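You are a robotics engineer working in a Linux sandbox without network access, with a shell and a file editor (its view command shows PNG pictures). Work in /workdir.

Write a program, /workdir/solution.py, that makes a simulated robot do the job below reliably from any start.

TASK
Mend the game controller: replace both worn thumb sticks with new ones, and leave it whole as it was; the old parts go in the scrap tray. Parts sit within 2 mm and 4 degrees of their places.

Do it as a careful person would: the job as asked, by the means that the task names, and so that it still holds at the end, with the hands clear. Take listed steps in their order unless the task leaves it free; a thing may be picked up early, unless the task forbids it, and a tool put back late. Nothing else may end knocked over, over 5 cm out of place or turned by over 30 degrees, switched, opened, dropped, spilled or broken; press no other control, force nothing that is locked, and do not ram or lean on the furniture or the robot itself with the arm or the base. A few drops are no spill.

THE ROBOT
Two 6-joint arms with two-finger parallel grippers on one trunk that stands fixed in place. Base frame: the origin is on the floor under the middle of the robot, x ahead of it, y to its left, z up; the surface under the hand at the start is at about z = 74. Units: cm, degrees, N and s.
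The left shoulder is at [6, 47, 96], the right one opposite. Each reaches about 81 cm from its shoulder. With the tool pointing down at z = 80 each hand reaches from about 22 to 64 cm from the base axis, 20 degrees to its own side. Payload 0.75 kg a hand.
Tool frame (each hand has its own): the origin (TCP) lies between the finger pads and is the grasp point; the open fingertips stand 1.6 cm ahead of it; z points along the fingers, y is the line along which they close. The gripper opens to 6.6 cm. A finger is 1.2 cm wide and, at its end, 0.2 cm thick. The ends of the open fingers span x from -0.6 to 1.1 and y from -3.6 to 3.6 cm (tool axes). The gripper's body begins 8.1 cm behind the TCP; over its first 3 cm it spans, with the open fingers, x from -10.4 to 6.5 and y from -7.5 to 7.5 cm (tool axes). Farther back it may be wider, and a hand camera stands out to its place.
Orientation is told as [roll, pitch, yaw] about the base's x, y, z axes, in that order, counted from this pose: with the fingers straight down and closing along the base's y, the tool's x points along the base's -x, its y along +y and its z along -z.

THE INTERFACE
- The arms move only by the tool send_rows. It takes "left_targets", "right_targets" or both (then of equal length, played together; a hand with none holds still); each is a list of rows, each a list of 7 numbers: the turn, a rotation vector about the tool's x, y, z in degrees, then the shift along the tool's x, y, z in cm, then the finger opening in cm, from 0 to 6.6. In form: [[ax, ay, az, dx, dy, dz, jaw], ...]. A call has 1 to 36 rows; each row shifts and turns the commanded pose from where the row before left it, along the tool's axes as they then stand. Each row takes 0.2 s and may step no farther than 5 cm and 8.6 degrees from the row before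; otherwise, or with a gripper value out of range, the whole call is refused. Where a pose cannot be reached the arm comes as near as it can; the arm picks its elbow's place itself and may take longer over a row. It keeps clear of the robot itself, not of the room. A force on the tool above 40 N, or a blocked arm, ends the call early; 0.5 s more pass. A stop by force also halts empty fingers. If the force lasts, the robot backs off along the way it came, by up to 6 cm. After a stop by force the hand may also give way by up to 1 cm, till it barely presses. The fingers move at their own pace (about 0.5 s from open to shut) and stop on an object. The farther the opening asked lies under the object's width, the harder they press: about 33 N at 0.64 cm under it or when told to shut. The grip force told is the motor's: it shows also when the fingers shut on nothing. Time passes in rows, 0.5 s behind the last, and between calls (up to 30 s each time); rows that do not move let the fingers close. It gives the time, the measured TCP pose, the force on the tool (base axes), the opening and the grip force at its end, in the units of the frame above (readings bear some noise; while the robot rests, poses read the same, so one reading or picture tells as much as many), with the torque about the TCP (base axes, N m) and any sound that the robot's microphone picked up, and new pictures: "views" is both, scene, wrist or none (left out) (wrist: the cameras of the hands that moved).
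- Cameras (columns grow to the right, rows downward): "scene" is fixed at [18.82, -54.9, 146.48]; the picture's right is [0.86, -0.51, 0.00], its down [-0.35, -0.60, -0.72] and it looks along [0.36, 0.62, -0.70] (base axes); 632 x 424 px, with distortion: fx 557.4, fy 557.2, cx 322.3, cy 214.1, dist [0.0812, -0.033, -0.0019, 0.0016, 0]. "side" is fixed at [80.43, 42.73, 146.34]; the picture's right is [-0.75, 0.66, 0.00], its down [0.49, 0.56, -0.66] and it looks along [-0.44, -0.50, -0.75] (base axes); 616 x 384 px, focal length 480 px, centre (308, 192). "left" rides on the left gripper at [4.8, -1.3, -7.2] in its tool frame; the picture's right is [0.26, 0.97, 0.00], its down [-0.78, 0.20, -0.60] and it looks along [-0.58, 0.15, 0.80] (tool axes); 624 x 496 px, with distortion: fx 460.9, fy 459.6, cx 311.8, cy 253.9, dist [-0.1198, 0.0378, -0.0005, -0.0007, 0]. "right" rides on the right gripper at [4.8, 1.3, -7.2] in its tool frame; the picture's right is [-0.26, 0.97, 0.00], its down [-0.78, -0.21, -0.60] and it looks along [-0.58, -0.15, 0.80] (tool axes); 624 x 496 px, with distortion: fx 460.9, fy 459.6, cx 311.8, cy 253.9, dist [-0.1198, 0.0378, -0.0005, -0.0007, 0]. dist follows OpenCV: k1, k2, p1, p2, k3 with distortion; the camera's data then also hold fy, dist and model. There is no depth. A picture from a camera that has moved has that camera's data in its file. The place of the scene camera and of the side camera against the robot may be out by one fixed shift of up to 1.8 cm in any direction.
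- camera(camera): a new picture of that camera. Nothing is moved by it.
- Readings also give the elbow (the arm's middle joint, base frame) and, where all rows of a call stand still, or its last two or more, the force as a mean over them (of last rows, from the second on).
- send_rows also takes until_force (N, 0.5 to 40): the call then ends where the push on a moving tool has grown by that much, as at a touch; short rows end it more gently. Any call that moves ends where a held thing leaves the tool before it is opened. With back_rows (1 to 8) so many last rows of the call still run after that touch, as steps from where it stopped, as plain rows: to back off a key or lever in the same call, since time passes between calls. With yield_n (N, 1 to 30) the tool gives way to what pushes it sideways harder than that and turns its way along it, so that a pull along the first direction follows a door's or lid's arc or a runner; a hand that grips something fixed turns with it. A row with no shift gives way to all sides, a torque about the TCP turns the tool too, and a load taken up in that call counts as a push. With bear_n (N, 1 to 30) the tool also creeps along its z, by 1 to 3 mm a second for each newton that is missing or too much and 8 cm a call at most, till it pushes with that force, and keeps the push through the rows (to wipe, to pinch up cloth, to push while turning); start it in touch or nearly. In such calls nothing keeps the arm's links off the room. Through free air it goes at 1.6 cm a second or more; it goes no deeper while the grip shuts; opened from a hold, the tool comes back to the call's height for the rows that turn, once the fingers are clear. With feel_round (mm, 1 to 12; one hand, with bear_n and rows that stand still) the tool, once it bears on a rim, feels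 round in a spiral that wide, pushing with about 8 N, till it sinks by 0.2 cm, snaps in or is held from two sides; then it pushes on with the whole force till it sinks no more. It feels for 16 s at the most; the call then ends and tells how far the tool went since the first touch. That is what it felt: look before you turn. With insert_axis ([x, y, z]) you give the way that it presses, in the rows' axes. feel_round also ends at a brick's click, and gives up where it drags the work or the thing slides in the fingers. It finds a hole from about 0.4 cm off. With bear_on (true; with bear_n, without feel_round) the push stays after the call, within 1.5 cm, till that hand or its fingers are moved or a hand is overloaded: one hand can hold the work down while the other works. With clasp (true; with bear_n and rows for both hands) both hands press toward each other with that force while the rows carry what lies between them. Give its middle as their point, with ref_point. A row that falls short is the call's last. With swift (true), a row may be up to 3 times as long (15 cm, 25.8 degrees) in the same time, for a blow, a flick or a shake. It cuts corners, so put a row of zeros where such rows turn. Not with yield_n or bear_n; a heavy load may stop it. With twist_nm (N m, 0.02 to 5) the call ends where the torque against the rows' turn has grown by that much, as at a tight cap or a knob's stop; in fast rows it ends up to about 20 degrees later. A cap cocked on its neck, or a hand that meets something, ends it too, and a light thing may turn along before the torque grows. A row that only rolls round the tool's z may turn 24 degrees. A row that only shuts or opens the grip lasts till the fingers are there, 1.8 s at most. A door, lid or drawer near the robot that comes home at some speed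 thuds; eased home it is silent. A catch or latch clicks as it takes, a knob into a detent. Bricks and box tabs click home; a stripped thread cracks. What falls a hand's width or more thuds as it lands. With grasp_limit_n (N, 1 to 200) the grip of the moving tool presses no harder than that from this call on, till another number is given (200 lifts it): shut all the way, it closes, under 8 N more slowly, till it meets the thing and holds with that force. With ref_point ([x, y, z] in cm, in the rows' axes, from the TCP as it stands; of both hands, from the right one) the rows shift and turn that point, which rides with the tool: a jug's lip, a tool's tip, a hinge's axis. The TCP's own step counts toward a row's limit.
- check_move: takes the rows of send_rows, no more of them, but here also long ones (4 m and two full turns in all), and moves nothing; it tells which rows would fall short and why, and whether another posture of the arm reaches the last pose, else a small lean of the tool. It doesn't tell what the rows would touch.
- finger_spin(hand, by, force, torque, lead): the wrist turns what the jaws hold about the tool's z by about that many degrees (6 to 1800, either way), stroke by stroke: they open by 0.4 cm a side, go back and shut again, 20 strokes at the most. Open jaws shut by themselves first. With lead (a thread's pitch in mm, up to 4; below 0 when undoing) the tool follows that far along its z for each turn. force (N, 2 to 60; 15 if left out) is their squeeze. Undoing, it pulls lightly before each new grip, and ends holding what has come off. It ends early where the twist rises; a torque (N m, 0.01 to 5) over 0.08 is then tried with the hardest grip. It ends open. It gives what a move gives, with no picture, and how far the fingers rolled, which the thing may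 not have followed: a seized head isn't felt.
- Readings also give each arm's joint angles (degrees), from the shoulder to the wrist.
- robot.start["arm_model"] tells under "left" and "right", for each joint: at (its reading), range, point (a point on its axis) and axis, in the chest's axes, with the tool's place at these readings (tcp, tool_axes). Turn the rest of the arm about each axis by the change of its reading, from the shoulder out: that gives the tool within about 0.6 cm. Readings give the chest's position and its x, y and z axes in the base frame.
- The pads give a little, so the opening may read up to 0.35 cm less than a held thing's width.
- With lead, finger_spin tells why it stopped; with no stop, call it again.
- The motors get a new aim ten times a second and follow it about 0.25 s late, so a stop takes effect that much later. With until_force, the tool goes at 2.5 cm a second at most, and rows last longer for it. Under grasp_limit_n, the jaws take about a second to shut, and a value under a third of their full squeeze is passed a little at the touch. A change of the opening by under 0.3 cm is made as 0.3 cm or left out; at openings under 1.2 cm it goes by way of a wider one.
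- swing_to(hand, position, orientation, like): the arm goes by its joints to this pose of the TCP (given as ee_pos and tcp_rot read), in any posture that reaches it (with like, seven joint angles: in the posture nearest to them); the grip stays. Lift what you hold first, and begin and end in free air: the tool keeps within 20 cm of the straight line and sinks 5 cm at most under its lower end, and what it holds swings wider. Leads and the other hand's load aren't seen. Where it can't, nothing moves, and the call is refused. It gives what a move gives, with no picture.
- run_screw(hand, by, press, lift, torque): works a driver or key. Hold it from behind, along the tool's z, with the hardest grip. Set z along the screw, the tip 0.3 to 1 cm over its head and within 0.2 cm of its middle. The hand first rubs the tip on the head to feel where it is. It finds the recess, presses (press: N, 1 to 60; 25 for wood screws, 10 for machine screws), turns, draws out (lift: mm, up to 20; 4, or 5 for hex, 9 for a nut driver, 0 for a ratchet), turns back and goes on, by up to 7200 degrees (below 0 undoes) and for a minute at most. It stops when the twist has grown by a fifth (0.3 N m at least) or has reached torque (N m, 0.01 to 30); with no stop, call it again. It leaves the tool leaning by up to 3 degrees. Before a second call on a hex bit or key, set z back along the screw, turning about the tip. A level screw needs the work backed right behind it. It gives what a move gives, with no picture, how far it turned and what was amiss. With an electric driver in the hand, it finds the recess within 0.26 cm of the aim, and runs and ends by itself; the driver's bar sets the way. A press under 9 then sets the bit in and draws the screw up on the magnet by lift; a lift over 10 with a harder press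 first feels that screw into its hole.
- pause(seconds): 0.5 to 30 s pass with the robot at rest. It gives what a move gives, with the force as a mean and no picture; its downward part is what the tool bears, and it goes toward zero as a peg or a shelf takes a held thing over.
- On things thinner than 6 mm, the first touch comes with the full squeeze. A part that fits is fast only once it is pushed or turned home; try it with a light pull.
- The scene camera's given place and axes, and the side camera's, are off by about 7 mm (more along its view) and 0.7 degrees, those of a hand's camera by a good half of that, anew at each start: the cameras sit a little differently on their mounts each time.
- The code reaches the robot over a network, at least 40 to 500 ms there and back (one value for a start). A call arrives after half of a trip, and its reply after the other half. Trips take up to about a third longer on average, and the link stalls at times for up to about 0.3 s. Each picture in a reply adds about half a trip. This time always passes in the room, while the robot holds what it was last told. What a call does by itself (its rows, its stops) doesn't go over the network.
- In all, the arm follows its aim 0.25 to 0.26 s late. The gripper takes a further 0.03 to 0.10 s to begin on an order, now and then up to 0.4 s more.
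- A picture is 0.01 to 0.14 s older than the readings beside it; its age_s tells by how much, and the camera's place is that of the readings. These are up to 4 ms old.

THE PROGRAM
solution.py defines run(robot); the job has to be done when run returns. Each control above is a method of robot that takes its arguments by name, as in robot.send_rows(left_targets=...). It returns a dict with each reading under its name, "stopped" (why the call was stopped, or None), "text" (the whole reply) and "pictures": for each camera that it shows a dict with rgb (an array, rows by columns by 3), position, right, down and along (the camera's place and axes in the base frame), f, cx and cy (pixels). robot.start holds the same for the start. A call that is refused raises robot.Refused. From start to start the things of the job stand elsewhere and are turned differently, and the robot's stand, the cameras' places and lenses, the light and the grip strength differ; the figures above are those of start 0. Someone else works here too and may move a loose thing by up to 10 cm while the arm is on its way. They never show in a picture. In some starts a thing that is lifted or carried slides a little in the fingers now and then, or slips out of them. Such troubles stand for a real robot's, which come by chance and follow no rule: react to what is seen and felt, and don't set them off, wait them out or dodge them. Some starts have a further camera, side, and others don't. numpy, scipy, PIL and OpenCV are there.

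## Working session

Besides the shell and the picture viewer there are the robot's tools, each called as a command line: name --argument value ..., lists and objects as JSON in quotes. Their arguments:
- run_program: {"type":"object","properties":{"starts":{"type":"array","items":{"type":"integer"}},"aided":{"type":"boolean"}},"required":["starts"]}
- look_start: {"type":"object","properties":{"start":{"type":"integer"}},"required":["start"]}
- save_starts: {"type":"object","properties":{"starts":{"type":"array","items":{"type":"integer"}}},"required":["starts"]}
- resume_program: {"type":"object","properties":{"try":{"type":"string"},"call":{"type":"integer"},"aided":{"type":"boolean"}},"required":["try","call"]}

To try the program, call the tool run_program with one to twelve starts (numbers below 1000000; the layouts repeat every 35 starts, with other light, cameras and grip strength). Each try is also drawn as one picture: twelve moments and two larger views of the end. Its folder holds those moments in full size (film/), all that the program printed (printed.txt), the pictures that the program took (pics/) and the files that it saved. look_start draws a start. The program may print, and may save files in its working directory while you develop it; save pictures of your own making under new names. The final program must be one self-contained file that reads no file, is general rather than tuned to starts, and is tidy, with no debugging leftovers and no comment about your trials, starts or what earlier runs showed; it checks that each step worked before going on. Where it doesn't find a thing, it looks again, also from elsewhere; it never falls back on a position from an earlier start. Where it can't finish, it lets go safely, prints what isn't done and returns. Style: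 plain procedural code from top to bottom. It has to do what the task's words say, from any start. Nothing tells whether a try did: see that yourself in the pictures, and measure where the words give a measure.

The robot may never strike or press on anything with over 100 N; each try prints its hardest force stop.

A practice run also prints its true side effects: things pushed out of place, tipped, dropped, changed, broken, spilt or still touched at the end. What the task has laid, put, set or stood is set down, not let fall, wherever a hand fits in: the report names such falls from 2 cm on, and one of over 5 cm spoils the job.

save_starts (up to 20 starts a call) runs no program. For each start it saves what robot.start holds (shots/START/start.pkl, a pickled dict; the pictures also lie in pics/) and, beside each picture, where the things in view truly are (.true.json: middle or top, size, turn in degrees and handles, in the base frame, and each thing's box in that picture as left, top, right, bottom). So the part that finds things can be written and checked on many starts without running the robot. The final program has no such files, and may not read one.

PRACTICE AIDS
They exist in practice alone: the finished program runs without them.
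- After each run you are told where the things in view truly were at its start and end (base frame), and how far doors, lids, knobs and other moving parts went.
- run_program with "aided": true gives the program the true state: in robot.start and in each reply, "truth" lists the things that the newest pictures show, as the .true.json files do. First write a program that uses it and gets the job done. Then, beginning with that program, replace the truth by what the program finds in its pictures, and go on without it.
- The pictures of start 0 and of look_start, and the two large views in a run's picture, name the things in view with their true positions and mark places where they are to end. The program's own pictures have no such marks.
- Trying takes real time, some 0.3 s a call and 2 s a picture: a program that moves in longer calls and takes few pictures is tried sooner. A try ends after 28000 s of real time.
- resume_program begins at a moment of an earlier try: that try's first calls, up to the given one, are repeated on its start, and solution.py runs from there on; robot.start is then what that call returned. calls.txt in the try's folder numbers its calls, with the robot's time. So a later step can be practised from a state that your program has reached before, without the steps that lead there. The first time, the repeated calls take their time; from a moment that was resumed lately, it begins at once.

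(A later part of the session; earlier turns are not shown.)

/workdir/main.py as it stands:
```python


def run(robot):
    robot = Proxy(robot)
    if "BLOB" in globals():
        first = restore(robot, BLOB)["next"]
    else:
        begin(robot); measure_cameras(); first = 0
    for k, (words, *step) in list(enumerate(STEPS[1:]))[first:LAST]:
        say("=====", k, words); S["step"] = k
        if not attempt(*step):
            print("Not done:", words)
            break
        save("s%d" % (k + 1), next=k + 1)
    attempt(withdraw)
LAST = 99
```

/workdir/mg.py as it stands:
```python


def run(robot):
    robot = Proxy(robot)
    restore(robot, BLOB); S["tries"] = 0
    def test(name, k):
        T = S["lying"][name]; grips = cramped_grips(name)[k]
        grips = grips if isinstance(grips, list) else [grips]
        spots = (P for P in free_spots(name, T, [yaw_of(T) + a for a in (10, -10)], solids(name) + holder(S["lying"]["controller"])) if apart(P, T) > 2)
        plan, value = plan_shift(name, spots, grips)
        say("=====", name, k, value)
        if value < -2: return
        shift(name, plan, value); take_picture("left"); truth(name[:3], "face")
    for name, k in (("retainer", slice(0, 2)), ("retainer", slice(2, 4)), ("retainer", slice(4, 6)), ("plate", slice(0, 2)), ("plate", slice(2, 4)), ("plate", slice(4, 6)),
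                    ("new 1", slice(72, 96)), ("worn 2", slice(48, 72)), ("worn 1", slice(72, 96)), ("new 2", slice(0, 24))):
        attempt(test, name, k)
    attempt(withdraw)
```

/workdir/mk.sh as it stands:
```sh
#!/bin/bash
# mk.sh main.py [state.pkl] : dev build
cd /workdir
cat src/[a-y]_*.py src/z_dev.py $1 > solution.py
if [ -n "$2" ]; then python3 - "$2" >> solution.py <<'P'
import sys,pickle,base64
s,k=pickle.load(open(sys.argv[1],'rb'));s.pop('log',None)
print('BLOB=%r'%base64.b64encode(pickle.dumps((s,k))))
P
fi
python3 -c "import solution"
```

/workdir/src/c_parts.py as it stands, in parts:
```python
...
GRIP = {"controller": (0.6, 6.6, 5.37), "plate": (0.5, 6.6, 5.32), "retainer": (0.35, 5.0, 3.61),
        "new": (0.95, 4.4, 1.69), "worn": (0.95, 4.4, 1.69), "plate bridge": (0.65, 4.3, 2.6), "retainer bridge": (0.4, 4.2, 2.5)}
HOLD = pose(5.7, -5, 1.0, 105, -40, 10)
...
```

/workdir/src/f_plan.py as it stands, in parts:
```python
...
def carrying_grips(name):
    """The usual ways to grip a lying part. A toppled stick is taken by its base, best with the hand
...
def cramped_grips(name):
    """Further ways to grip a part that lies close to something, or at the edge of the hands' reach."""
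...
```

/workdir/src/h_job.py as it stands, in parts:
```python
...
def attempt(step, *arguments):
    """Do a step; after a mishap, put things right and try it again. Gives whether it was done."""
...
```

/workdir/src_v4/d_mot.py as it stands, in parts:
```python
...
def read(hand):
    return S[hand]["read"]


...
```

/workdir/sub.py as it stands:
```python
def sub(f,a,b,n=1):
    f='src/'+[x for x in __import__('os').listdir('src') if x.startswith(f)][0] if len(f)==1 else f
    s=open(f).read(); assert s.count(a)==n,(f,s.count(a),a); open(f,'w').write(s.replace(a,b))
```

```bash
cd /workdir; grep -v "TRUTH \(game\|scrap\|flat\|phone\|large\|cloth\|controller leaf\)" runs/052_start211/log.txt | grep "=====\|SHIFT\|GRASPED\|TRUTH \(stick\|controller face\)" | cut -c1-170 | head -70;  grep -A100 "===== new 1" runs/052_start211/log.txt | grep "=====\|SHIFT\|GRASPED\|see#" | cut -c1-170
```

```text
===== retainer slice(0, 2, None) 1.7175043909637742
SHIFT retainer left (-0.00 -0.25 0.40 | -20.0 0.0 yaw 90.0) (36.63 23.18 74.56 | -0.1 0.3 yaw -100.6) -> (35.00 22.00 74.56 | -0.0 0.0 yaw -90.6) 1.7175043909637742
   GRASPED retainer 2.45 (0.08 -0.05 0.49 | -19.5 -0.4 yaw 89.8)
   TRUTH stick retainer [34.9, 22.2, 74.4] -96.0 0 [74.0, 74.8]
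   TRUTH controller faceplate [43.3, 23.0, 74.6] -106.0 0 [74.0, 75.3]
===== retainer slice(2, 4, None) 1.7255058827771803
SHIFT retainer left (0.00 0.00 0.40 | -0.0 0.0 yaw 90.0) (34.85 21.93 74.45 | -0.2 -0.3 yaw -91.0) -> (33.50 23.50 74.45 | -0.0 0.0 yaw -81.0) 1.7255058827771803
   GRASPED retainer 2.45 (-0.02 -0.03 0.41 | -0.1 -0.1 yaw 89.8)
   TRUTH stick retainer [34.4, 23.8, 74.4] -85.0 0 [74.0, 74.8]
   TRUTH controller faceplate [43.3, 23.0, 74.6] -106.0 0 [74.0, 75.3]
===== retainer slice(4, 6, None) 0.5
SHIFT retainer left (0.00 -0.25 0.40 | -20.0 -0.0 yaw -90.0) (34.03 23.83 74.16 | -0.1 -0.6 yaw -80.0) -> (32.00 23.50 74.16 | -0.0 0.0 yaw -70.0) 0.5
   GRASPED retainer 2.45 (0.09 -0.07 0.42 | -20.1 -0.2 yaw -90.1)
   TRUTH stick retainer [31.9, 23.6, 74.4] -76.0 0 [74.0, 74.8]
   TRUTH controller faceplate [43.3, 23.0, 74.6] -106.0 0 [74.0, 75.3]
===== plate slice(0, 2, None) 3.5
SHIFT plate left (-0.00 -0.55 0.65 | -20.0 0.0 yaw 90.0) (43.84 23.11 74.64 | -0.6 -0.4 yaw -100.5) -> (42.50 25.00 74.64 | -0.0 0.0 yaw -90.5) 3.5
   GRASPED plate 2.28 (-0.02 -0.57 0.54 | -20.3 0.1 yaw 90.1)
   TRUTH stick retainer [31.9, 23.6, 74.4] -76.0 0 [74.0, 74.8]
   TRUTH controller faceplate [43.3, 23.0, 74.7] -106.0 0 [74.0, 75.3]
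===== plate slice(0, 2, None) 3.5
SHIFT plate left (-0.00 -0.55 0.65 | -20.0 0.0 yaw 90.0) (43.14 22.84 74.38 | -0.6 0.3 yaw -101.2) -> (42.50 25.00 74.38 | -0.0 0.0 yaw -91.2) 3.5
   GRASPED plate 2.28 (-0.03 -0.45 0.64 | -20.0 -0.0 yaw 90.0)
   TRUTH stick retainer [31.9, 23.6, 74.4] -76.0 0 [74.0, 74.8]
   TRUTH controller faceplate [43.3, 23.0, 74.6] -106.0 0 [74.0, 75.3]
===== plate slice(0, 2, None) 3.5
SHIFT plate left (-0.00 -0.55 0.65 | -20.0 0.0 yaw 90.0) (43.18 22.81 74.36 | -0.6 0.3 yaw -101.3) -> (42.50 25.00 74.36 | -0.0 0.0 yaw -91.3) 3.5
   GRASPED plate 2.28 (0.05 -0.53 0.57 | -20.0 0.1 yaw 90.0)
   TRUTH stick retainer [31.9, 23.6, 74.4] -76.0 0 [74.0, 74.8]
   TRUTH controller faceplate [43.3, 22.9, 74.7] -106.0 0 [74.0, 75.3]
===== plate slice(0, 2, None) 3.5
SHIFT plate left (-0.00 -0.55 0.65 | -20.0 0.0 yaw 90.0) (43.18 22.80 74.38 | -0.6 0.3 yaw -101.2) -> (42.50 25.00 74.38 | -0.0 0.0 yaw -91.2) 3.5
   GRASPED plate 2.28 (0.02 -0.53 0.60 | -20.4 0.1 yaw 90.1)
   TRUTH stick retainer [31.9, 23.6, 74.4] -76.0 0 [74.0, 74.8]
   TRUTH controller faceplate [43.3, 22.9, 74.7] -106.0 0 [74.0, 75.3]
===== plate slice(0, 2, None) 3.5
SHIFT plate left (-0.00 -0.55 0.65 | -20.0 0.0 yaw 90.0) (43.21 22.70 74.37 | -0.7 0.2 yaw -101.3) -> (42.50 25.00 74.37 | -0.0 0.0 yaw -91.3) 3.5
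   GRASPED plate 2.28 (0.09 -0.53 0.62 | -20.3 0.2 yaw 89.8)
   TRUTH stick retainer [31.9, 23.6, 74.4] -76.0 0 [74.0, 74.8]
   TRUTH controller faceplate [43.3, 22.7, 74.7] -106.0 0 [74.0, 75.3]
===== plate slice(0, 2, None) 2.870235445017563
SHIFT plate left (-0.00 -0.55 0.65 | -20.0 0.0 yaw 90.0) (43.21 22.65 74.36 | -0.6 0.2 yaw -101.3) -> (45.50 23.50 74.36 | -0.0 0.0 yaw -111.3) 2.870235445017563
   GRASPED plate 2.28 (0.05 -0.56 0.53 | -19.9 0.1 yaw 89.9)
   TRUTH stick retainer [31.9, 23.6, 74.4] -76.0 0 [74.0, 74.8]
   TRUTH controller faceplate [43.4, 22.6, 74.7] -106.0 0 [74.0, 75.3]
===== plate slice(0, 2, None) 2.886378722911029
SHIFT plate left (-0.00 -0.55 0.65 | -20.0 0.0 yaw 90.0) (43.20 22.53 74.39 | -0.6 0.3 yaw -101.3) -> (45.50 23.50 74.39 | -0.0 0.0 yaw -111.3) 2.886378722911029
   GRASPED plate 2.28 (0.01 -0.45 0.58 | -19.7 0.1 yaw 89.7)
   TRUTH stick retainer [31.9, 23.6, 74.4] -76.0 0 [74.0, 74.8]
   TRUTH controller faceplate [43.4, 22.6, 74.7] -106.0 0 [74.0, 75.3]
===== plate slice(2, 4, None) 3.141234119815185
SHIFT plate left (0.00 -0.30 0.65 | -0.0 0.0 yaw 90.0) (43.21 22.43 74.39 | -0.7 0.4 yaw -101.4) -> (45.50 23.50 74.39 | -0.0 0.0 yaw -111.4) 3.141234119815185
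   GRASPED plate 2.28 (0.05 -0.25 0.66 | 0.0 -0.1 yaw 89.9)
   TRUTH stick retainer [31.9, 23.6, 74.4] -76.0 0 [74.0, 74.8]
   TRUTH controller faceplate [43.3, 22.5, 74.7] -106.0 0 [74.0, 75.3]
===== plate slice(2, 4, None) 2.8104643203583644
SHIFT plate left (0.00 -0.30 0.65 | -0.0 0.0 yaw 90.0) (43.25 22.77 74.24 | -0.5 0.3 yaw -101.1) -> (42.50 25.00 74.24 | -0.0 0.0 yaw -91.1) 2.8104643203583644
   GRASPED plate 2.28 (0.02 -0.24 0.61 | -0.1 -0.1 yaw 90.0)
   TRUTH stick retainer [31.9, 23.6, 74.4] -76.0 0 [74.0, 74.8]
   TRUTH controller faceplate [43.3, 22.4, 74.6] -106.0 0 [74.0, 75.3]
===== plate slice(2, 4, None) 3.109904872128391
SHIFT plate left (0.00 -0.30 0.65 | -0.0 0.0 yaw 90.0) (43.22 22.68 74.26 | -0.4 0.3 yaw -101.1) -> (45.50 23.50 74.26 | -0.0 0.0 yaw -111.1) 3.109904872128391
   GRASPED plate 2.28 (0.02 -0.34 0.58 | 0.1 -0.1 yaw 90.1)
   TRUTH stick retainer [31.9, 23.6, 74.4] -76.0 0 [74.0, 74.8]
   TRUTH controller faceplate [43.3, 22.4, 74.7] -106.0 0 [74.0, 75.3]
===== plate slice(2, 4, None) 3.107280651761574
SHIFT plate left (0.00 -0.30 0.65 | -0.0 0.0 yaw 90.0) (43.20 22.60 74.22 | -0.5 0.3 yaw -101.1) -> (45.50 23.50 74.22 | -0.0 0.0 yaw -111.1) 3.107280651761574
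   GRASPED plate 2.28 (0.05 -0.26 0.67 | -0.1 -0.1 yaw 90.0)
   TRUTH stick retainer [31.9, 23.6, 74.4] -76.0 0 [74.0, 74.8]
   TRUTH controller faceplate [43.2, 22.2, 74.7] -106.0 0 [74.0, 75.3]
===== new 1 slice(72, 96, None) 1.0641280856743407
SHIFT new 1 left (0.00 0.00 1.10 | 30.3 17.5 yaw 120.0) (51.24 18.01 74.00 | -0.0 0.0 yaw 114.6) -> (53.00 19.00 74.00 | -0.0 0.0 yaw 124.6) 1.0641280856743407
  see#63 l new 47/64 (51.51 17.48 74.55 | 0.6 -0.2 yaw 116.6) hand in it (0.33 0.26 5.54 | 32.0 17.6 yaw 117.2)
  see#64 l new 41/61 (51.48 17.36 74.46 | 0.1 -0.2 yaw -157.8) hand in it (0.23 -0.36 5.63 | 19.6 -30.3 yaw 31.7)
  see#65 l new 86/121 (51.84 18.18 75.12 | 0.2 -0.3 yaw 115.9) hand in it (-0.71 0.74 2.79 | 30.5 18.2 yaw 120.6)
  see#66 l new 98/130 (51.79 17.94 74.99 | -0.0 -1.9 yaw -154.3) hand in it (0.52 0.56 2.94 | 17.6 -31.7 yaw 31.3)
   GRASPED new 1 1.56 (-0.13 -0.02 1.12 | 30.1 17.7 yaw 120.3)
  see#67 l new 17/125 (51.23 17.80 75.09 | -0.0 -2.0 yaw -153.0) hand in it (-0.68 0.11 1.00 | 30.5 16.9 yaw 119.0)
  see#68 l new 68/151 (51.10 18.84 74.63 | -0.1 -2.6 yaw -156.0) hand in it (-0.42 1.09 1.44 | 29.3 18.0 yaw 122.1)
  see#69 l new 29/89 (52.53 18.07 75.84 | -0.2 -1.9 yaw -157.5) hand in it (0.64 -0.20 0.29 | 28.9 19.4 yaw 123.4)
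  see#70 l new 71/150 (51.19 18.82 74.52 | -0.2 -2.5 yaw -156.0) hand in it (-0.34 1.04 1.56 | 29.2 18.1 yaw 122.0)
  see#71 l new 31/140 (53.22 19.23 76.95 | 6.3 5.9 yaw 120.2) hand in it (-0.55 0.48 0.95 | 28.1 28.7 yaw 121.7)
  see#72 l new 83/158 (53.99 19.61 76.76 | -7.1 -1.8 yaw 122.6) hand in it (-0.69 1.37 0.93 | 27.5 13.4 yaw 123.4)
  see#73 l new 32/93 (53.40 17.64 77.42 | 0.7 -5.5 yaw 121.0) hand in it (0.76 -0.25 0.41 | 34.3 19.0 yaw 125.1)
  see#74 l new 89/149 (53.75 19.19 76.33 | -5.8 5.2 yaw 119.3) hand in it (-0.46 1.06 1.35 | 21.7 18.9 yaw 124.5)
  see#75 l new 30/30 (52.96 18.33 74.95 | -0.0 0.1 yaw 124.6) hand in it (-0.64 0.89 5.94 | 22.1 20.4 yaw 124.1)
  see#76 l new 30/30 (52.96 18.33 74.95 | -0.0 0.1 yaw -145.4) hand in it (0.89 0.64 5.94 | 20.4 -22.1 yaw 34.1)
===== worn 2 slice(48, 72, None) 0.664884993914427
SHIFT worn 2 left (0.00 0.00 1.10 | -0.0 -20.0 yaw 0.0) (51.26 4.02 74.94 | -0.3 0.8 yaw -84.7) -> (53.00 5.50 74.94 | -0.0 0.0 yaw -74.7) 0.664884993914427
  see#77 l worn 87/92 (51.02 4.01 74.77 | -0.7 1.2 yaw -85.4) hand in it (0.03 0.05 6.21 | 0.4 -19.2 yaw 0.2)
  see#78 l worn on board 53/91 (51.03 4.01 74.75 | -0.5 1.0 yaw -85.4) hand in it (0.01 0.07 6.23 | 0.2 -19.4 yaw 0.3)
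  see#79 l worn 132/159 (51.20 4.04 74.76 | -0.9 1.1 yaw -84.9) hand in it (0.18 -0.18 3.44 | -0.1 -19.9 yaw -0.6)
  see#80 l worn on board 65/159 (51.20 4.02 74.75 | -1.0 1.2 yaw -84.8) hand in it (0.17 -0.18 3.45 | -0.1 -19.8 yaw -0.8)
   GRASPED worn 2 1.67 (0.08 0.06 1.15 | 0.1 -20.0 yaw 0.1)
  see#81 l worn 73/114 (51.27 4.07 74.79 | -1.1 0.7 yaw -84.8) hand in it (0.10 -0.01 1.11 | -0.4 -19.8 yaw -0.0)
  see#82 l worn on board 39/115 (51.27 4.04 74.76 | -1.0 1.1 yaw -84.8) hand in it (0.08 -0.01 1.14 | -0.0 -19.9 yaw -0.0)
  see#83 l worn 58/103 (53.19 5.46 76.47 | 0.1 0.5 yaw -74.4) hand in it (0.18 0.02 1.07 | 0.1 -20.4 yaw -0.5)
  see#84 l worn on board 23/112 (53.21 5.38 76.45 | -1.1 0.4 yaw -75.7) hand in it (0.11 0.02 1.09 | 0.8 -19.2 yaw 0.8)
  see#85 l worn 90/99 (53.13 5.27 74.67 | -0.5 0.7 yaw -75.0) hand in it (0.00 0.23 5.59 | 1.8 -20.3 yaw 0.1)
  see#86 l worn on board 50/99 (53.13 5.31 74.70 | -0.2 0.6 yaw -75.4) hand in it (0.01 0.25 5.56 | 1.7 -20.5 yaw 0.5)
===== worn 1 slice(72, 96, None) 0.6226364317976347
SHIFT worn 1 left (0.00 0.00 1.10 | 33.8 -9.1 yaw 75.0) (46.95 -0.68 74.85 | -0.3 0.8 yaw -84.7) -> (48.50 1.00 74.85 | -0.0 0.0 yaw -74.7) 0.6226364317976347
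  see#87 l worn 34/38 (46.89 0.13 73.40 | -0.3 0.9 yaw -82.6) hand in it (0.59 -0.31 7.07 | 33.0 -9.9 yaw 72.1)
  see#88 l worn on board 21/74 (47.40 -2.19 74.35 | -0.2 0.8 yaw -89.4) hand in it (-1.71 -0.69 6.13 | 33.8 -5.9 yaw 78.9)
  see#89 l worn 122/147 (46.81 0.21 73.76 | -0.3 1.0 yaw -84.6) hand in it (0.02 -0.02 2.81 | 33.8 -7.5 yaw 76.6)
  see#90 l worn on board 29/147 (46.98 -0.05 73.63 | -0.4 1.0 yaw -84.7) hand in it (-0.25 -0.17 2.94 | 33.8 -7.5 yaw 76.7)
   GRASPED worn 1 1.67 (-0.06 -0.04 1.01 | 33.9 -8.7 yaw 75.0)
  see#91 l worn 61/100 (46.99 0.25 73.83 | -0.4 0.5 yaw -84.8) hand in it (-0.04 -0.21 0.93 | 33.4 -8.6 yaw 75.2)
```

```bash
cd /workdir; python3 - <<'E'
from sub import sub
sub('c','"plate bridge": (0.65, 4.3, 2.6), "retainer bridge": (0.4, 4.2, 2.5)','"plate bridge": (0.65, 4.2, 2.28), "retainer bridge": (0.4, 4.2, 2.45)')
s=open('mg.py').read()
a=s.index('    for name, k in (');b=s.index('        attempt(test')
s=s[:a]+'    for name, k in (("plate", slice(0, 2)), ("plate", slice(2, 4)), ("plate", slice(4, 6)), ("retainer", 0), ("plate", 0)):\n'+s[b:]
s=s.replace('grips = cramped_grips(name)[k]','grips = cramped_grips(name)[k] if k else carrying_grips(name)[2:4]')
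open('mg.py','w').write(s)
E
./mk.sh mg.py runs/051_start211/s5.pkl
```

```text
(no output)
```

resume_program --try "runs/051_start211" --call 161 --aided true

```text
start 211: the program ran to its end; ended at 393 s after 110 calls; force stops 0; side effects: none; picture: runs/053_start211/film.png
truly, at the start (base frame, cm): game controller middle [37.7, 6.8, 75.1], turned -104.0 degrees; new thumb stick middle [48.6, 10.4, 75.3], turned 78.0 degrees; new thumb stick middle [51.2, 18.1, 75.3], turned -68.0 degrees; stick retainer middle [39.8, 6.3, 75.7], turned -104.0 degrees; controller faceplate middle [40.1, 6.2, 76.1], turned -104.0 degrees; worn thumb stick middle [40.3, 8.5, 76.6], turned -104.0 degrees; worn thumb stick middle [39.2, 4.1, 76.6], turned -104.0 degrees; scrap top [48.8, -12.0, 74.4], turned -90.0 degrees; scrap tray middle [48.8, -12.0, 75.4], turned -90.0 degrees; controller leaflet middle [70.4, 8.6, 87.3], turned -87.0 degrees; flat battery middle [41.8, 51.0, 75.4], turned -90.0 degrees; large parts rest middle [41.8, 51.0, 74.9], turned -90.0 degrees; cloth tray middle [41.8, -35.0, 75.1], turned -90.0 degrees; phone frame middle [32.6, 51.0, 75.4], turned -90.0 degrees; phone back shell middle [51.0, 51.0, 75.5], turned -90.0 degrees
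truly, at the end (base frame, cm): game controller middle [37.8, 6.5, 75.1], turned -105.0 degrees; new thumb stick middle [48.6, 10.4, 75.3], turned 78.0 degrees; new thumb stick middle [51.2, 18.1, 75.3], turned -68.0 degrees; stick retainer middle [33.9, 21.2, 74.4], turned -97.0 degrees; controller faceplate middle [53.7, 29.7, 74.6], turned -148.0 degrees; worn thumb stick middle [50.9, 3.8, 75.3], turned -88.0 degrees; worn thumb stick middle [46.6, -1.0, 75.3], turned -88.0 degrees; cloth tray middle [41.8, -35.0, 75.1], turned -90.0 degrees; large parts rest middle [41.8, 51.0, 74.9], turned -90.0 degrees; phone back shell middle [51.0, 51.0, 75.5], turned -90.0 degrees; scrap tray middle [48.8, -12.0, 75.4], turned -90.0 degrees
```

```bash
cd /workdir; grep "=====\|SHIFT\|GRASPED\|TRUTH \(stick\|controller face\)\|see#" runs/053_start211/log.txt | cut -c1-170 | head -60; grep -B2 GRASPED runs/053_start211/log.txt | grep " t=" | cut -c1-150
```

```text
===== plate slice(0, 2, None) 3.4106941870523415
SHIFT plate left (-0.00 -0.55 0.65 | -20.0 0.0 yaw 90.0) (43.84 23.11 74.64 | -0.6 -0.4 yaw -100.5) -> (45.50 25.00 74.64 | -0.0 0.0 yaw -110.5) 3.4106941870523415
  see#1 l plate 233/233 (43.12 22.71 74.40 | -0.9 0.6 yaw -101.5) hand in it (-0.35 0.20 6.11 | -18.6 -0.3 yaw 91.0)
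  see#2 l plate 177/179 (43.16 22.82 74.38 | -0.7 0.3 yaw -101.1) hand in it (0.21 -0.40 2.99 | -19.7 -0.6 yaw 89.8)
   GRASPED plate 2.28 (0.08 -0.54 0.66 | -19.9 -0.0 yaw 89.9)
  see#3 l plate 95/106 (43.24 22.73 74.37 | -0.8 -0.7 yaw -101.0) hand in it (0.01 -0.62 0.68 | -20.9 -0.1 yaw 89.8)
  see#4 l plate 96/106 (45.50 24.76 76.00 | 0.1 0.1 yaw -110.4) hand in it (0.01 -0.62 0.68 | -20.8 -0.3 yaw 89.8)
  see#5 l plate 185/186 (45.53 24.79 74.26 | -1.0 0.2 yaw -111.3) hand in it (-0.06 -0.54 5.09 | -20.4 0.5 yaw 90.4)
   TRUTH controller faceplate [45.7, 25.0, 74.6] -115.0 0 [74.0, 75.3]
===== plate slice(2, 4, None) 3.2650028511875187
SHIFT plate left (0.00 -0.30 0.65 | -0.0 0.0 yaw 90.0) (45.53 24.79 74.26 | -1.0 0.2 yaw -111.3) -> (47.00 26.50 74.26 | -0.0 0.0 yaw -121.3) 3.2650028511875187
  see#6 l plate 247/267 (45.56 25.07 74.26 | -0.9 0.3 yaw -110.8) hand in it (0.34 -0.21 5.88 | 0.5 -0.0 yaw 89.4)
  see#7 l plate 182/195 (45.61 25.18 74.22 | -0.7 0.1 yaw -110.6) hand in it (0.38 -0.24 3.03 | 0.1 -0.4 yaw 89.5)
   GRASPED plate 2.28 (-0.01 -0.28 0.63 | -0.1 -0.2 yaw 90.1)
  see#8 l plate 88/97 (45.72 25.21 74.12 | -1.0 -1.1 yaw -110.4) hand in it (0.05 -0.35 0.73 | -1.3 -0.3 yaw 89.9)
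  see#9 l plate 89/101 (46.83 26.57 75.56 | 0.3 0.3 yaw -121.2) hand in it (0.03 -0.34 0.71 | -1.2 -0.5 yaw 89.9)
  see#10 l plate 215/232 (47.10 26.12 74.16 | -0.9 0.2 yaw -121.8) hand in it (-0.14 -0.35 5.06 | -0.9 0.2 yaw 90.1)
   TRUTH controller faceplate [47.2, 26.1, 74.6] -126.0 0 [74.0, 75.3]
===== plate slice(4, 6, None) 0.5
SHIFT plate left (0.00 -0.05 0.65 | 20.0 -0.0 yaw 90.0) (47.10 26.12 74.16 | -0.9 0.2 yaw -121.8) -> (51.50 29.50 74.16 | -0.0 0.0 yaw -131.8) 0.5
  see#11 l plate 207/240 (47.40 26.74 74.26 | -0.8 -0.1 yaw -121.4) hand in it (0.65 0.18 5.67 | 20.1 -0.4 yaw 90.0)
  see#12 l plate 168/215 168/215 168/215 (47.47 26.86 74.26 | -0.5 -0.2 yaw -121.3) hand in it (0.24 0.07 2.88 | 20.1 -0.4 yaw 89.8)
   GRASPED plate 2.28 (0.05 -0.01 0.71 | 20.0 -0.1 yaw 90.0)
  see#13 l plate 88/98 (47.52 26.84 74.21 | -0.6 -0.8 yaw -121.0) hand in it (0.05 -0.06 0.77 | 19.5 -0.4 yaw 89.8)
  see#14 l plate 85/94 (51.37 29.45 75.52 | 0.3 0.2 yaw -131.6) hand in it (0.03 -0.04 0.76 | 19.6 -0.5 yaw 89.7)
  see#15 l plate 219/253 (51.66 29.08 74.37 | -1.2 -0.4 yaw -132.7) hand in it (-0.26 -0.06 5.31 | 19.2 0.2 yaw 90.5)
   TRUTH controller faceplate [51.3, 28.6, 74.6] -137.0 0 [74.0, 75.3]
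===== retainer 0 1.8318719742101992
SHIFT retainer left (0.00 0.00 0.50 | -0.0 -35.0 yaw 180.0) (36.63 23.18 74.56 | -0.1 0.3 yaw -100.6) -> (35.00 22.00 74.56 | -0.0 0.0 yaw -90.6) 1.8318719742101992
  see#16 l retainer 143/190 (37.18 23.37 74.74 | 0.4 0.3 yaw -100.3) hand in it (0.22 -0.34 5.43 | 0.1 -35.4 yaw 179.4)
  see#17 l retainer 150/190 (37.22 23.36 74.65 | 1.2 0.4 yaw -100.2) hand in it (0.01 -0.01 2.83 | -0.1 -35.6 yaw 179.7)
   GRASPED retainer 3.6 (-0.08 0.19 0.46 | 0.4 -34.8 yaw -180.0)
  see#18 l retainer 138/164 (37.40 23.40 74.62 | 2.1 0.3 yaw -99.8) hand in it (-0.01 0.01 0.49 | 0.3 -35.7 yaw 179.6)
  see#19 l retainer 116/163 (35.20 22.06 76.43 | -0.5 -1.3 yaw -90.8) hand in it (-0.02 0.01 0.47 | -0.4 -35.3 yaw 179.8)
  see#20 l retainer 143/190 (35.13 21.71 74.63 | 0.7 0.2 yaw -91.0) hand in it (-0.17 0.13 4.83 | 0.1 -36.3 yaw 179.9)
   TRUTH stick retainer [33.9, 21.2, 74.4] -97.0 0 [74.0, 74.8]
   TRUTH controller faceplate [51.3, 28.6, 74.6] -137.0 0 [74.0, 75.3]
===== plate 0 2.0
SHIFT plate left (0.00 0.00 0.65 | -0.0 35.0 yaw 0.0) (51.66 29.08 74.37 | -1.2 -0.4 yaw -132.7) -> (53.00 31.00 74.37 | -0.0 0.0 yaw -142.7) 2.0
  see#21 l plate 311/319 (50.60 29.53 73.46 | -0.6 0.5 yaw -132.7) hand in it (0.01 1.06 6.44 | 1.0 35.0 yaw 0.2)
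  see#22 l plate 259/275 (50.66 29.69 73.48 | -0.3 0.5 yaw -132.3) hand in it (0.24 0.00 2.71 | 0.6 34.7 yaw -0.4)
   GRASPED plate 5.3 (-0.08 0.08 0.59 | 0.1 35.0 yaw 0.3)
  see#23 l plate 183/216 (50.86 29.78 73.55 | -0.4 -0.0 yaw -131.7) hand in it (0.11 -0.01 0.52 | -0.0 34.7 yaw -0.4)
  see#24 l plate 180/216 (53.03 31.07 74.91 | 0.0 0.2 yaw -142.8) hand in it (0.11 -0.01 0.52 | -0.1 34.6 yaw -0.4)
  see#25 l plate 298/312 (53.12 30.89 73.50 | -0.5 0.4 yaw -143.1) hand in it (0.05 -0.10 5.13 | -0.6 35.4 yaw 0.4)
   TRUTH controller faceplate [53.7, 29.7, 74.6] -148.0 0 [74.0, 75.3]
  t=237.7 l (42.62 22.85 75.04 | 3.2 19.8 yaw -11.3) F [-1.6, -0.2, 4.3] jaw 2.28 lag [ 0.12  0.22 -0.08]
  t=263.3 l (45.36 25.29 74.85 | -0.8 0.2 yaw -20.5) F [-1.2, 0.1, 3.1] jaw 2.28 lag [-0.28  0.34 -0.38]
  t=287.8 l (47.43 26.83 74.98 | -11.0 -17.3 yaw -31.2) F [-2.0, 0.7, 4.0] jaw 2.28 lag [-0.26  0.34 -0.48]
  t=319.9 l (37.42 23.40 75.11 | -33.1 6.0 yaw 80.0) F [-3.5, 0.9, 3.1] jaw 3.6 lag [-0.11  0.09 -0.21]
  t=354.5 l (50.78 29.70 74.07 | 25.5 -23.1 yaw -132.0) F [-3.6, 2.2, 2.8] jaw 5.3 lag [-0.02  0.08 -0.17]
```

```bash
cd /workdir; sed -n '/===== 9/,/===== 11/p' runs/051_start202/log.txt | grep -v "miss \[\|on board" | cut -c1-160 | head -90
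```

```text
===== 9 put the worn 1 in the tray
  t=567.2 r (35.70 -3.73 74.69 | 11.2 -39.6 yaw 0.5) F [1.1, 3.3, 0.2] jaw 3.01 lag [-0.14 -0.35 -0.27]
  t=568.6 r (35.51 -3.41 74.83 | 11.7 -39.7 yaw 1.0) F [1.1, 3.8, 0.6] jaw 5.47 lag [ 0.05 -0.67 -0.41]
  t=571.2 r (33.45 -4.11 81.03 | 11.6 -40.0 yaw 0.9) F [-0.3, 1.1, -3.6] jaw 5.5 lag [0.04 0.35 0.84]
SCRAP worn 1 right (0.00 0.00 1.10 | 35.0 -0.0 yaw -90.0) (51.12 -19.24 74.40 | -0.0 0.0 yaw -138.1) 0.07315394456483382
  t=575.5 l (34.15 35.60 98.78 | -20.3 3.3 yaw 80.3) F [2.5, 0.3, -0.2] jaw 6.59 lag [-0.29  0.2   0.04]
  t=583.6 r (31.59 -12.41 97.90 | -5.2 -3.1 yaw 13.7) F [4.5, 6.9, 0.8] jaw 4.42 lag [ 16.86  13.16 -18.09]
  t=591.4 r (47.45 -0.78 81.76 | -0.7 -31.5 yaw 179.6) F [-4.7, -7.5, 1.0] jaw 4.42 lag [ 1.    1.53 -1.95]
  t=592.8 r (48.67 0.86 79.84 | 0.9 -34.8 yaw -177.6) F [-5.5, -9.6, 1.3] jaw 4.42 lag [-0.22 -0.11 -0.02]
  see#177 r worn 141/152 (48.33 0.28 73.96 | 0.4 0.2 yaw -87.6) hand in it (-0.62 0.34 5.87 | 35.0 -0.9 yaw -89.9)
  t=595.4 r (48.76 0.54 77.78 | 2.3 -35.2 yaw -177.8) F [0.5, -0.3, 2.6] jaw 4.42 lag [-0.55 -0.34 -0.68]
  t=597.8 r (48.48 0.33 77.42 | 2.3 -35.3 yaw -177.9) F [1.4, 1.2, 1.6] jaw 4.42 lag [-0.49 -0.26 -0.57]
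  see#178 r worn 138/153 (48.41 0.19 73.98 | 0.5 -0.7 yaw -87.8) hand in it (-0.16 0.12 3.44 | 34.7 0.5 yaw -90.0)
  t=600.4 r (48.47 0.31 75.25 | 2.0 -35.7 yaw -178.1) F [-4.0, -8.5, 2.4] jaw 4.42 lag [-0.28 -0.   -0.21]
  t=601.8 r (48.57 0.52 75.35 | 2.3 -36.3 yaw -177.9) F [-0.4, 0.3, 1.6] jaw 1.68 lag [-0.38 -0.21 -0.31]
   GRASPED worn 1 1.68 (-0.33 0.19 1.37 | 35.7 0.6 yaw -90.0)
  see#179 r worn 89/94 (48.46 0.52 73.95 | 0.5 -1.1 yaw -86.9) hand in it (-0.00 0.14 1.40 | 35.3 -0.0 yaw -90.9)
  see#180 r worn 90/94 (48.46 0.58 73.99 | 2.2 -1.4 yaw -86.9) hand in it (0.01 0.15 1.36 | 34.9 -1.4 yaw -90.3)
   CARRY worn 1 [1.5 1.5 1.5 2.3 3.3 3.9 3.9 3.9 3.9 3.9 3.9 3.9 2.9 3.9 3.9 4.6 4.6]
  t=603.7 r (48.43 0.29 76.24 | 1.6 -35.8 yaw -178.2) F [1.3, 1.0, -2.9] jaw 1.68 lag [0.06 0.42 1.66]
  t=607.7 r (47.08 -22.56 80.37 | -25.9 -22.7 yaw 131.4) F [5.2, 4.3, -3.3] jaw 1.68 lag [-0.04 -0.55  0.56]
  see#181 r worn 83/93 (47.03 -22.40 79.03 | 1.8 -1.3 yaw -137.5) hand in it (0.03 0.14 1.35 | 34.9 -2.6 yaw -90.4)
   VIEW (-5.74 1.66 6.37 | -24.1 24.6 yaw 44.5) 90
  see#182 r tray 84/90 (48.96 -17.50 73.74 | 0.7 -0.6 yaw 85.7) hand in it (-5.11 1.43 6.71 | -24.1 24.7 yaw 46.1)
   CARRY worn 1 [5.  5.  4.  3.9 3.9 3.9]
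  t=609.2 r (47.04 -22.58 80.38 | -25.9 -22.6 yaw 131.0) F [3.0, 4.1, -2.9] jaw 1.68 lag [ 0.11 -0.38  0.75]
  t=611.0 r (51.28 -19.79 79.54 | -27.6 -21.1 yaw 130.2) F [-6.4, -5.5, 1.9] jaw 1.68 lag [ 0.08 -0.46 -0.15]
  see#183 r worn 83/94 (51.26 -19.63 78.16 | 1.0 -1.2 yaw -138.8) hand in it (0.05 0.14 1.38 | 34.6 -3.7 yaw -90.5)
  t=613.7 r (51.21 -19.82 76.69 | -28.0 -20.0 yaw 130.2) F [-5.3, -3.7, 1.8] jaw 1.68 lag [ 0.17 -0.46 -0.16]
  t=615.0 r (51.19 -19.82 76.21 | -28.1 -19.9 yaw 130.0) F [-4.8, -3.6, 2.0] jaw 1.68 lag [ 0.18 -0.46 -0.18]
  t=616.1 r (51.13 -19.89 75.76 | -28.2 -19.8 yaw 129.9) F [-6.0, -5.4, 2.6] jaw 1.68 lag [ 0.24 -0.4  -0.23]
  t=617.3 r (51.34 -19.79 75.51 | -28.2 -20.2 yaw 130.0) F [-4.5, -4.0, 4.2] jaw 1.68 lag [ 0.03 -0.5  -0.47]
  t=618.5 r (51.49 -19.75 75.47 | -28.3 -20.6 yaw 129.8) F [-7.5, -5.6, 9.0] jaw 1.68 lag [-0.12 -0.54 -0.94]
  t=619.7 r (51.54 -19.72 75.49 | -28.3 -20.7 yaw 129.8) F [-4.4, -2.1, 4.7] jaw 1.68 lag [-0.17 -0.57 -0.49]
  t=621.1 r (51.41 -19.78 75.21 | -28.4 -20.3 yaw 129.8) F [-4.3, -4.0, 1.8] jaw 3.18 lag [-0.04 -0.51 -0.21]
  t=622.5 r (51.56 -19.76 75.92 | -28.9 -20.2 yaw 130.0) F [3.9, 2.5, -3.9] jaw 3.18 lag [ 0.24 -0.26  1.29]
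  t=624.7 r (51.75 -19.59 80.19 | -28.0 -21.0 yaw 129.4) F [0.5, 1.2, -3.4] jaw 3.18 lag [0.31 0.04 1.34]
  see#184 r worn 130/151 (51.66 -19.55 74.06 | 0.0 -0.7 yaw -139.6) hand in it (-0.09 0.13 6.13 | 34.6 -2.6 yaw -90.8)
SAVED s10 t 624.7
===== 10 put the worn 2 in the tray
SHIFT worn 2 left (0.00 0.00 0.95 | -0.0 -20.0 yaw 180.0) (53.08 5.18 74.10 | -0.0 0.4 yaw -85.2) -> (33.50 -8.00 74.00 | -0.0 0.0 yaw -90.0) 0.4968003293814007
  t=633.6 r (35.18 -33.79 97.54 | 17.7 9.3 yaw -63.6) F [5.7, 1.7, 0.2] jaw 6.58 lag [-1.65 -1.63  1.56]
  t=635.4 r (33.70 -35.11 99.02 | 19.9 3.1 yaw -80.4) F [5.7, 1.8, 0.5] jaw 6.58 lag [-0.18 -0.32  0.08]
  t=639.6 l (53.13 4.93 79.77 | -19.7 -1.2 yaw 95.1) F [-1.8, 3.0, 2.3] jaw 4.4 lag [-0.09  0.62 -0.97]
  see#185 l worn 151/165 (53.03 5.17 74.16 | 0.0 0.9 yaw -85.1) hand in it (0.25 -0.00 5.62 | 0.4 -19.8 yaw -179.9)
  t=642.3 l (52.87 4.97 77.12 | -19.6 -0.7 yaw 94.9) F [-7.9, 6.8, 2.0] jaw 4.4 lag [ 0.22  0.77 -0.8 ]
  see#186 l worn 102/113 (53.08 5.14 74.09 | 0.2 1.1 yaw -85.2) hand in it (0.14 -0.29 3.03 | 0.1 -19.9 yaw 179.9)
  t=644.9 l (53.16 4.61 75.42 | -20.1 -0.9 yaw 94.9) F [-8.5, 6.1, 3.4] jaw 4.4 lag [ 0.4   0.95 -0.77]
  t=647.3 l (53.19 4.69 75.62 | -20.5 -1.2 yaw 94.6) F [-0.1, -0.7, 1.8] jaw 4.4 lag [ 0.34  1.12 -1.15]
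  t=649.7 l (53.04 4.98 74.94 | -19.7 -0.8 yaw 94.8) F [-10.0, 7.0, 2.4] jaw 4.4 lag [ 0.44  1.04 -0.73]
  t=651.1 l (53.21 4.93 75.01 | -20.1 -1.1 yaw 95.0) F [-0.1, -0.6, 1.6] jaw 1.63 lag [ 0.27  1.1  -0.8 ]
   GRASPED worn 2 1.63 (0.22 0.09 0.92 | 0.5 -20.4 yaw -180.0)
  see#187 l worn 79/85 (53.16 5.08 74.14 | -0.1 1.1 yaw -84.9) hand in it (0.16 0.01 0.87 | 0.4 -20.2 yaw 179.6)
   CARRY worn 2 [1.5 1.5 1.5 2.3 3.3 3.6 4.5 4.8 4.8 4.8 4.8 4.8 4.8 3.8 3.6 3.6 3.3]
  t=652.5 l (53.23 4.87 76.49 | -19.8 -0.7 yaw 95.2) F [0.1, -0.2, -4.3] jaw 1.63 lag [0.61 0.27 0.97]
  t=656.5 l (33.86 -8.36 79.21 | -20.9 -1.4 yaw 89.1) F [-4.4, 7.7, 1.3] jaw 1.63 lag [ 0.09  0.18 -1.17]
  see#188 l worn 75/85 (33.86 -8.22 78.33 | -0.8 -1.1 yaw -90.3) hand in it (0.16 0.01 0.88 | 0.4 -20.1 yaw 179.7)
  t=659.3 l (33.49 -8.05 75.89 | -20.2 -0.7 yaw 89.9) F [-1.2, 2.8, 1.7] jaw 1.63 lag [ 0.17  0.18 -0.56]
  t=660.5 l (33.37 -8.00 75.43 | -20.1 -0.4 yaw 89.8) F [-0.5, 2.3, 1.7] jaw 1.63 lag [ 0.29  0.14 -0.6 ]
  t=661.7 l (33.31 -8.01 75.00 | -20.0 -0.4 yaw 89.7) F [-4.5, 5.5, 4.4] jaw 1.63 lag [ 0.34  0.15 -0.66]
  t=662.9 l (33.40 -8.20 74.98 | -20.5 -0.5 yaw 89.7) F [-4.0, 9.4, 8.5] jaw 1.63 lag [ 0.26  0.34 -1.15]
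  t=664.1 l (33.41 -8.22 74.98 | -20.5 -0.5 yaw 89.7) F [-0.5, 2.2, 4.0] jaw 1.63 lag [ 0.25  0.36 -0.66]
  t=665.5 l (33.38 -8.11 74.87 | -20.1 -0.5 yaw 89.7) F [-2.2, 3.8, 0.7] jaw 3.23 lag [ 0.28  0.25 -0.55]
  t=666.9 l (33.32 -8.12 75.48 | -20.1 -0.3 yaw 89.4) F [4.2, -7.1, -3.9] jaw 3.23 lag [ 0.39 -0.07  1.23]
  t=669.1 l (33.47 -8.24 79.51 | -20.2 -0.4 yaw 89.8) F [0.5, -2.2, -3.9] jaw 3.23 lag [ 0.61 -0.29  1.55]
  see#189 l worn 125/143 (33.37 -8.02 74.19 | 0.3 0.5 yaw -90.0) hand in it (0.20 0.05 5.32 | 0.8 -20.5 yaw 179.7)
SCRAP worn 2 right (0.00 0.00 0.95 | -10.0 -17.3 yaw 150.0) (46.93 -15.13 74.14 | -0.0 0.0 yaw 130.7) 0.5596411601769906
  t=674.1 l (34.02 35.40 98.44 | -19.5 3.5 yaw 80.3) F [-0.9, -0.1, -4.1] jaw 6.59 lag [0.08 0.19 0.89]
  t=681.0 r (33.67 -8.04 80.11 | -17.7 9.7 yaw 59.6) F [-5.1, -6.6, 1.8] jaw 4.38 lag [-0.25 -0.34 -0.36]
  see#190 r worn 128/152 (33.01 -8.24 74.37 | -0.4 -0.1 yaw -90.7) hand in it (-0.17 0.67 5.73 | -9.6 -17.4 yaw 150.3)
  t=683.7 r (33.55 -8.02 77.90 | -17.2 8.8 yaw 59.3) F [1.4, 0.4, 2.6] jaw 4.38 lag [-0.51 -0.44 -0.61]
  t=686.1 r (33.34 -8.19 77.74 | -17.4 9.1 yaw 58.8) F [-0.2, 0.9, 2.4] jaw 4.38 lag [-0.55 -0.38 -0.63]
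  see#191 r worn 112/132 (32.94 -8.18 74.32 | -0.4 -1.1 yaw -90.9) hand in it (0.03 0.47 3.41 | -9.9 -17.2 yaw 149.9)
  t=688.7 r (32.92 -8.10 75.34 | -17.6 8.3 yaw 58.9) F [-0.1, -1.2, 3.0] jaw 4.38 lag [-0.4  -0.44 -0.59]
  t=690.1 r (32.94 -8.10 75.23 | -17.5 8.2 yaw 58.9) F [2.9, 4.2, 4.5] jaw 1.65 lag [-0.42 -0.44 -0.48]
   GRASPED worn 2 1.65 (-0.08 0.02 0.91 | -9.0 -17.2 yaw 150.1)
  see#192 r worn 99/111 (32.93 -8.21 74.25 | -1.1 -1.8 yaw -90.8) hand in it (-0.09 0.04 0.99 | -9.8 -16.5 yaw 150.1)
  see#193 r worn 100/111 (32.93 -8.21 74.25 | -1.4 -2.0 yaw -90.9) hand in it (-0.09 0.04 0.98 | -9.9 -16.3 yaw 150.3)
   CARRY worn 2 [1.5 1.5 1.5 1.5 1.5 1.5 1.5 1.5 1.5 1.5 1.5 1.5 1.5 2.3 3.3 3.6 3.9 3.9 3.9 3.9 3.9 3.9 3.9 4.  4. ]
  t=692.3 r (33.07 -8.08 76.65 | -18.0 8.1 yaw 58.8) F [1.9, 1.0, -3.0] jaw 1.65 lag [0.14 0.08 1.06]
  t=700.2 r (40.93 -11.58 79.56 | 13.4 12.7 yaw -44.1) F [5.7, 4.1, -2.6] jaw 1.65 lag [ 2.72 -1.84  0.81]
  t=703.4 r (43.54 -12.97 79.65 | 18.9 2.5 yaw -78.4) F [6.3, 4.2, -2.6] jaw 1.65 lag [ 0.1  -0.45  0.71]
  see#194 r worn 96/110 (43.54 -12.86 78.67 | 0.2 -1.3 yaw 130.8) hand in it (-0.10 0.05 0.99 | -9.4 -16.6 yaw 150.6)
   VIEW (4.18 5.69 5.92 | 4.5 -17.9 yaw -164.1) 111
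  see#195 r tray 89/112 95/112 (49.08 -17.45 74.64 | -0.1 -1.1 yaw 85.5) hand in it (4.03 5.77 5.13 | 5.0 -18.7 yaw -164.1)
   CARRY worn 2 [4.3 4.4 3.9 3.9 3.9]
  t=704.9 r (43.50 -13.01 79.67 | 18.9 2.5 yaw -78.7) F [1.4, 0.8, -2.8] jaw 1.65 lag [ 0.29 -0.3   0.85]
  t=706.5 r (47.12 -15.33 79.14 | 18.3 3.3 yaw -78.7) F [-6.1, -3.0, 0.5] jaw 1.65 lag [ 0.16 -0.36 -0.08]
  see#196 r worn 100/111 (47.09 -15.23 78.08 | -0.1 -0.1 yaw 131.0) hand in it (-0.10 0.04 1.06 | -9.5 -16.2 yaw 150.3)
  t=708.9 r (47.19 -15.08 77.24 | 18.8 2.9 yaw -79.1) F [1.0, -0.2, 1.9] jaw 1.65 lag [-0.33 -0.4  -0.46]
```

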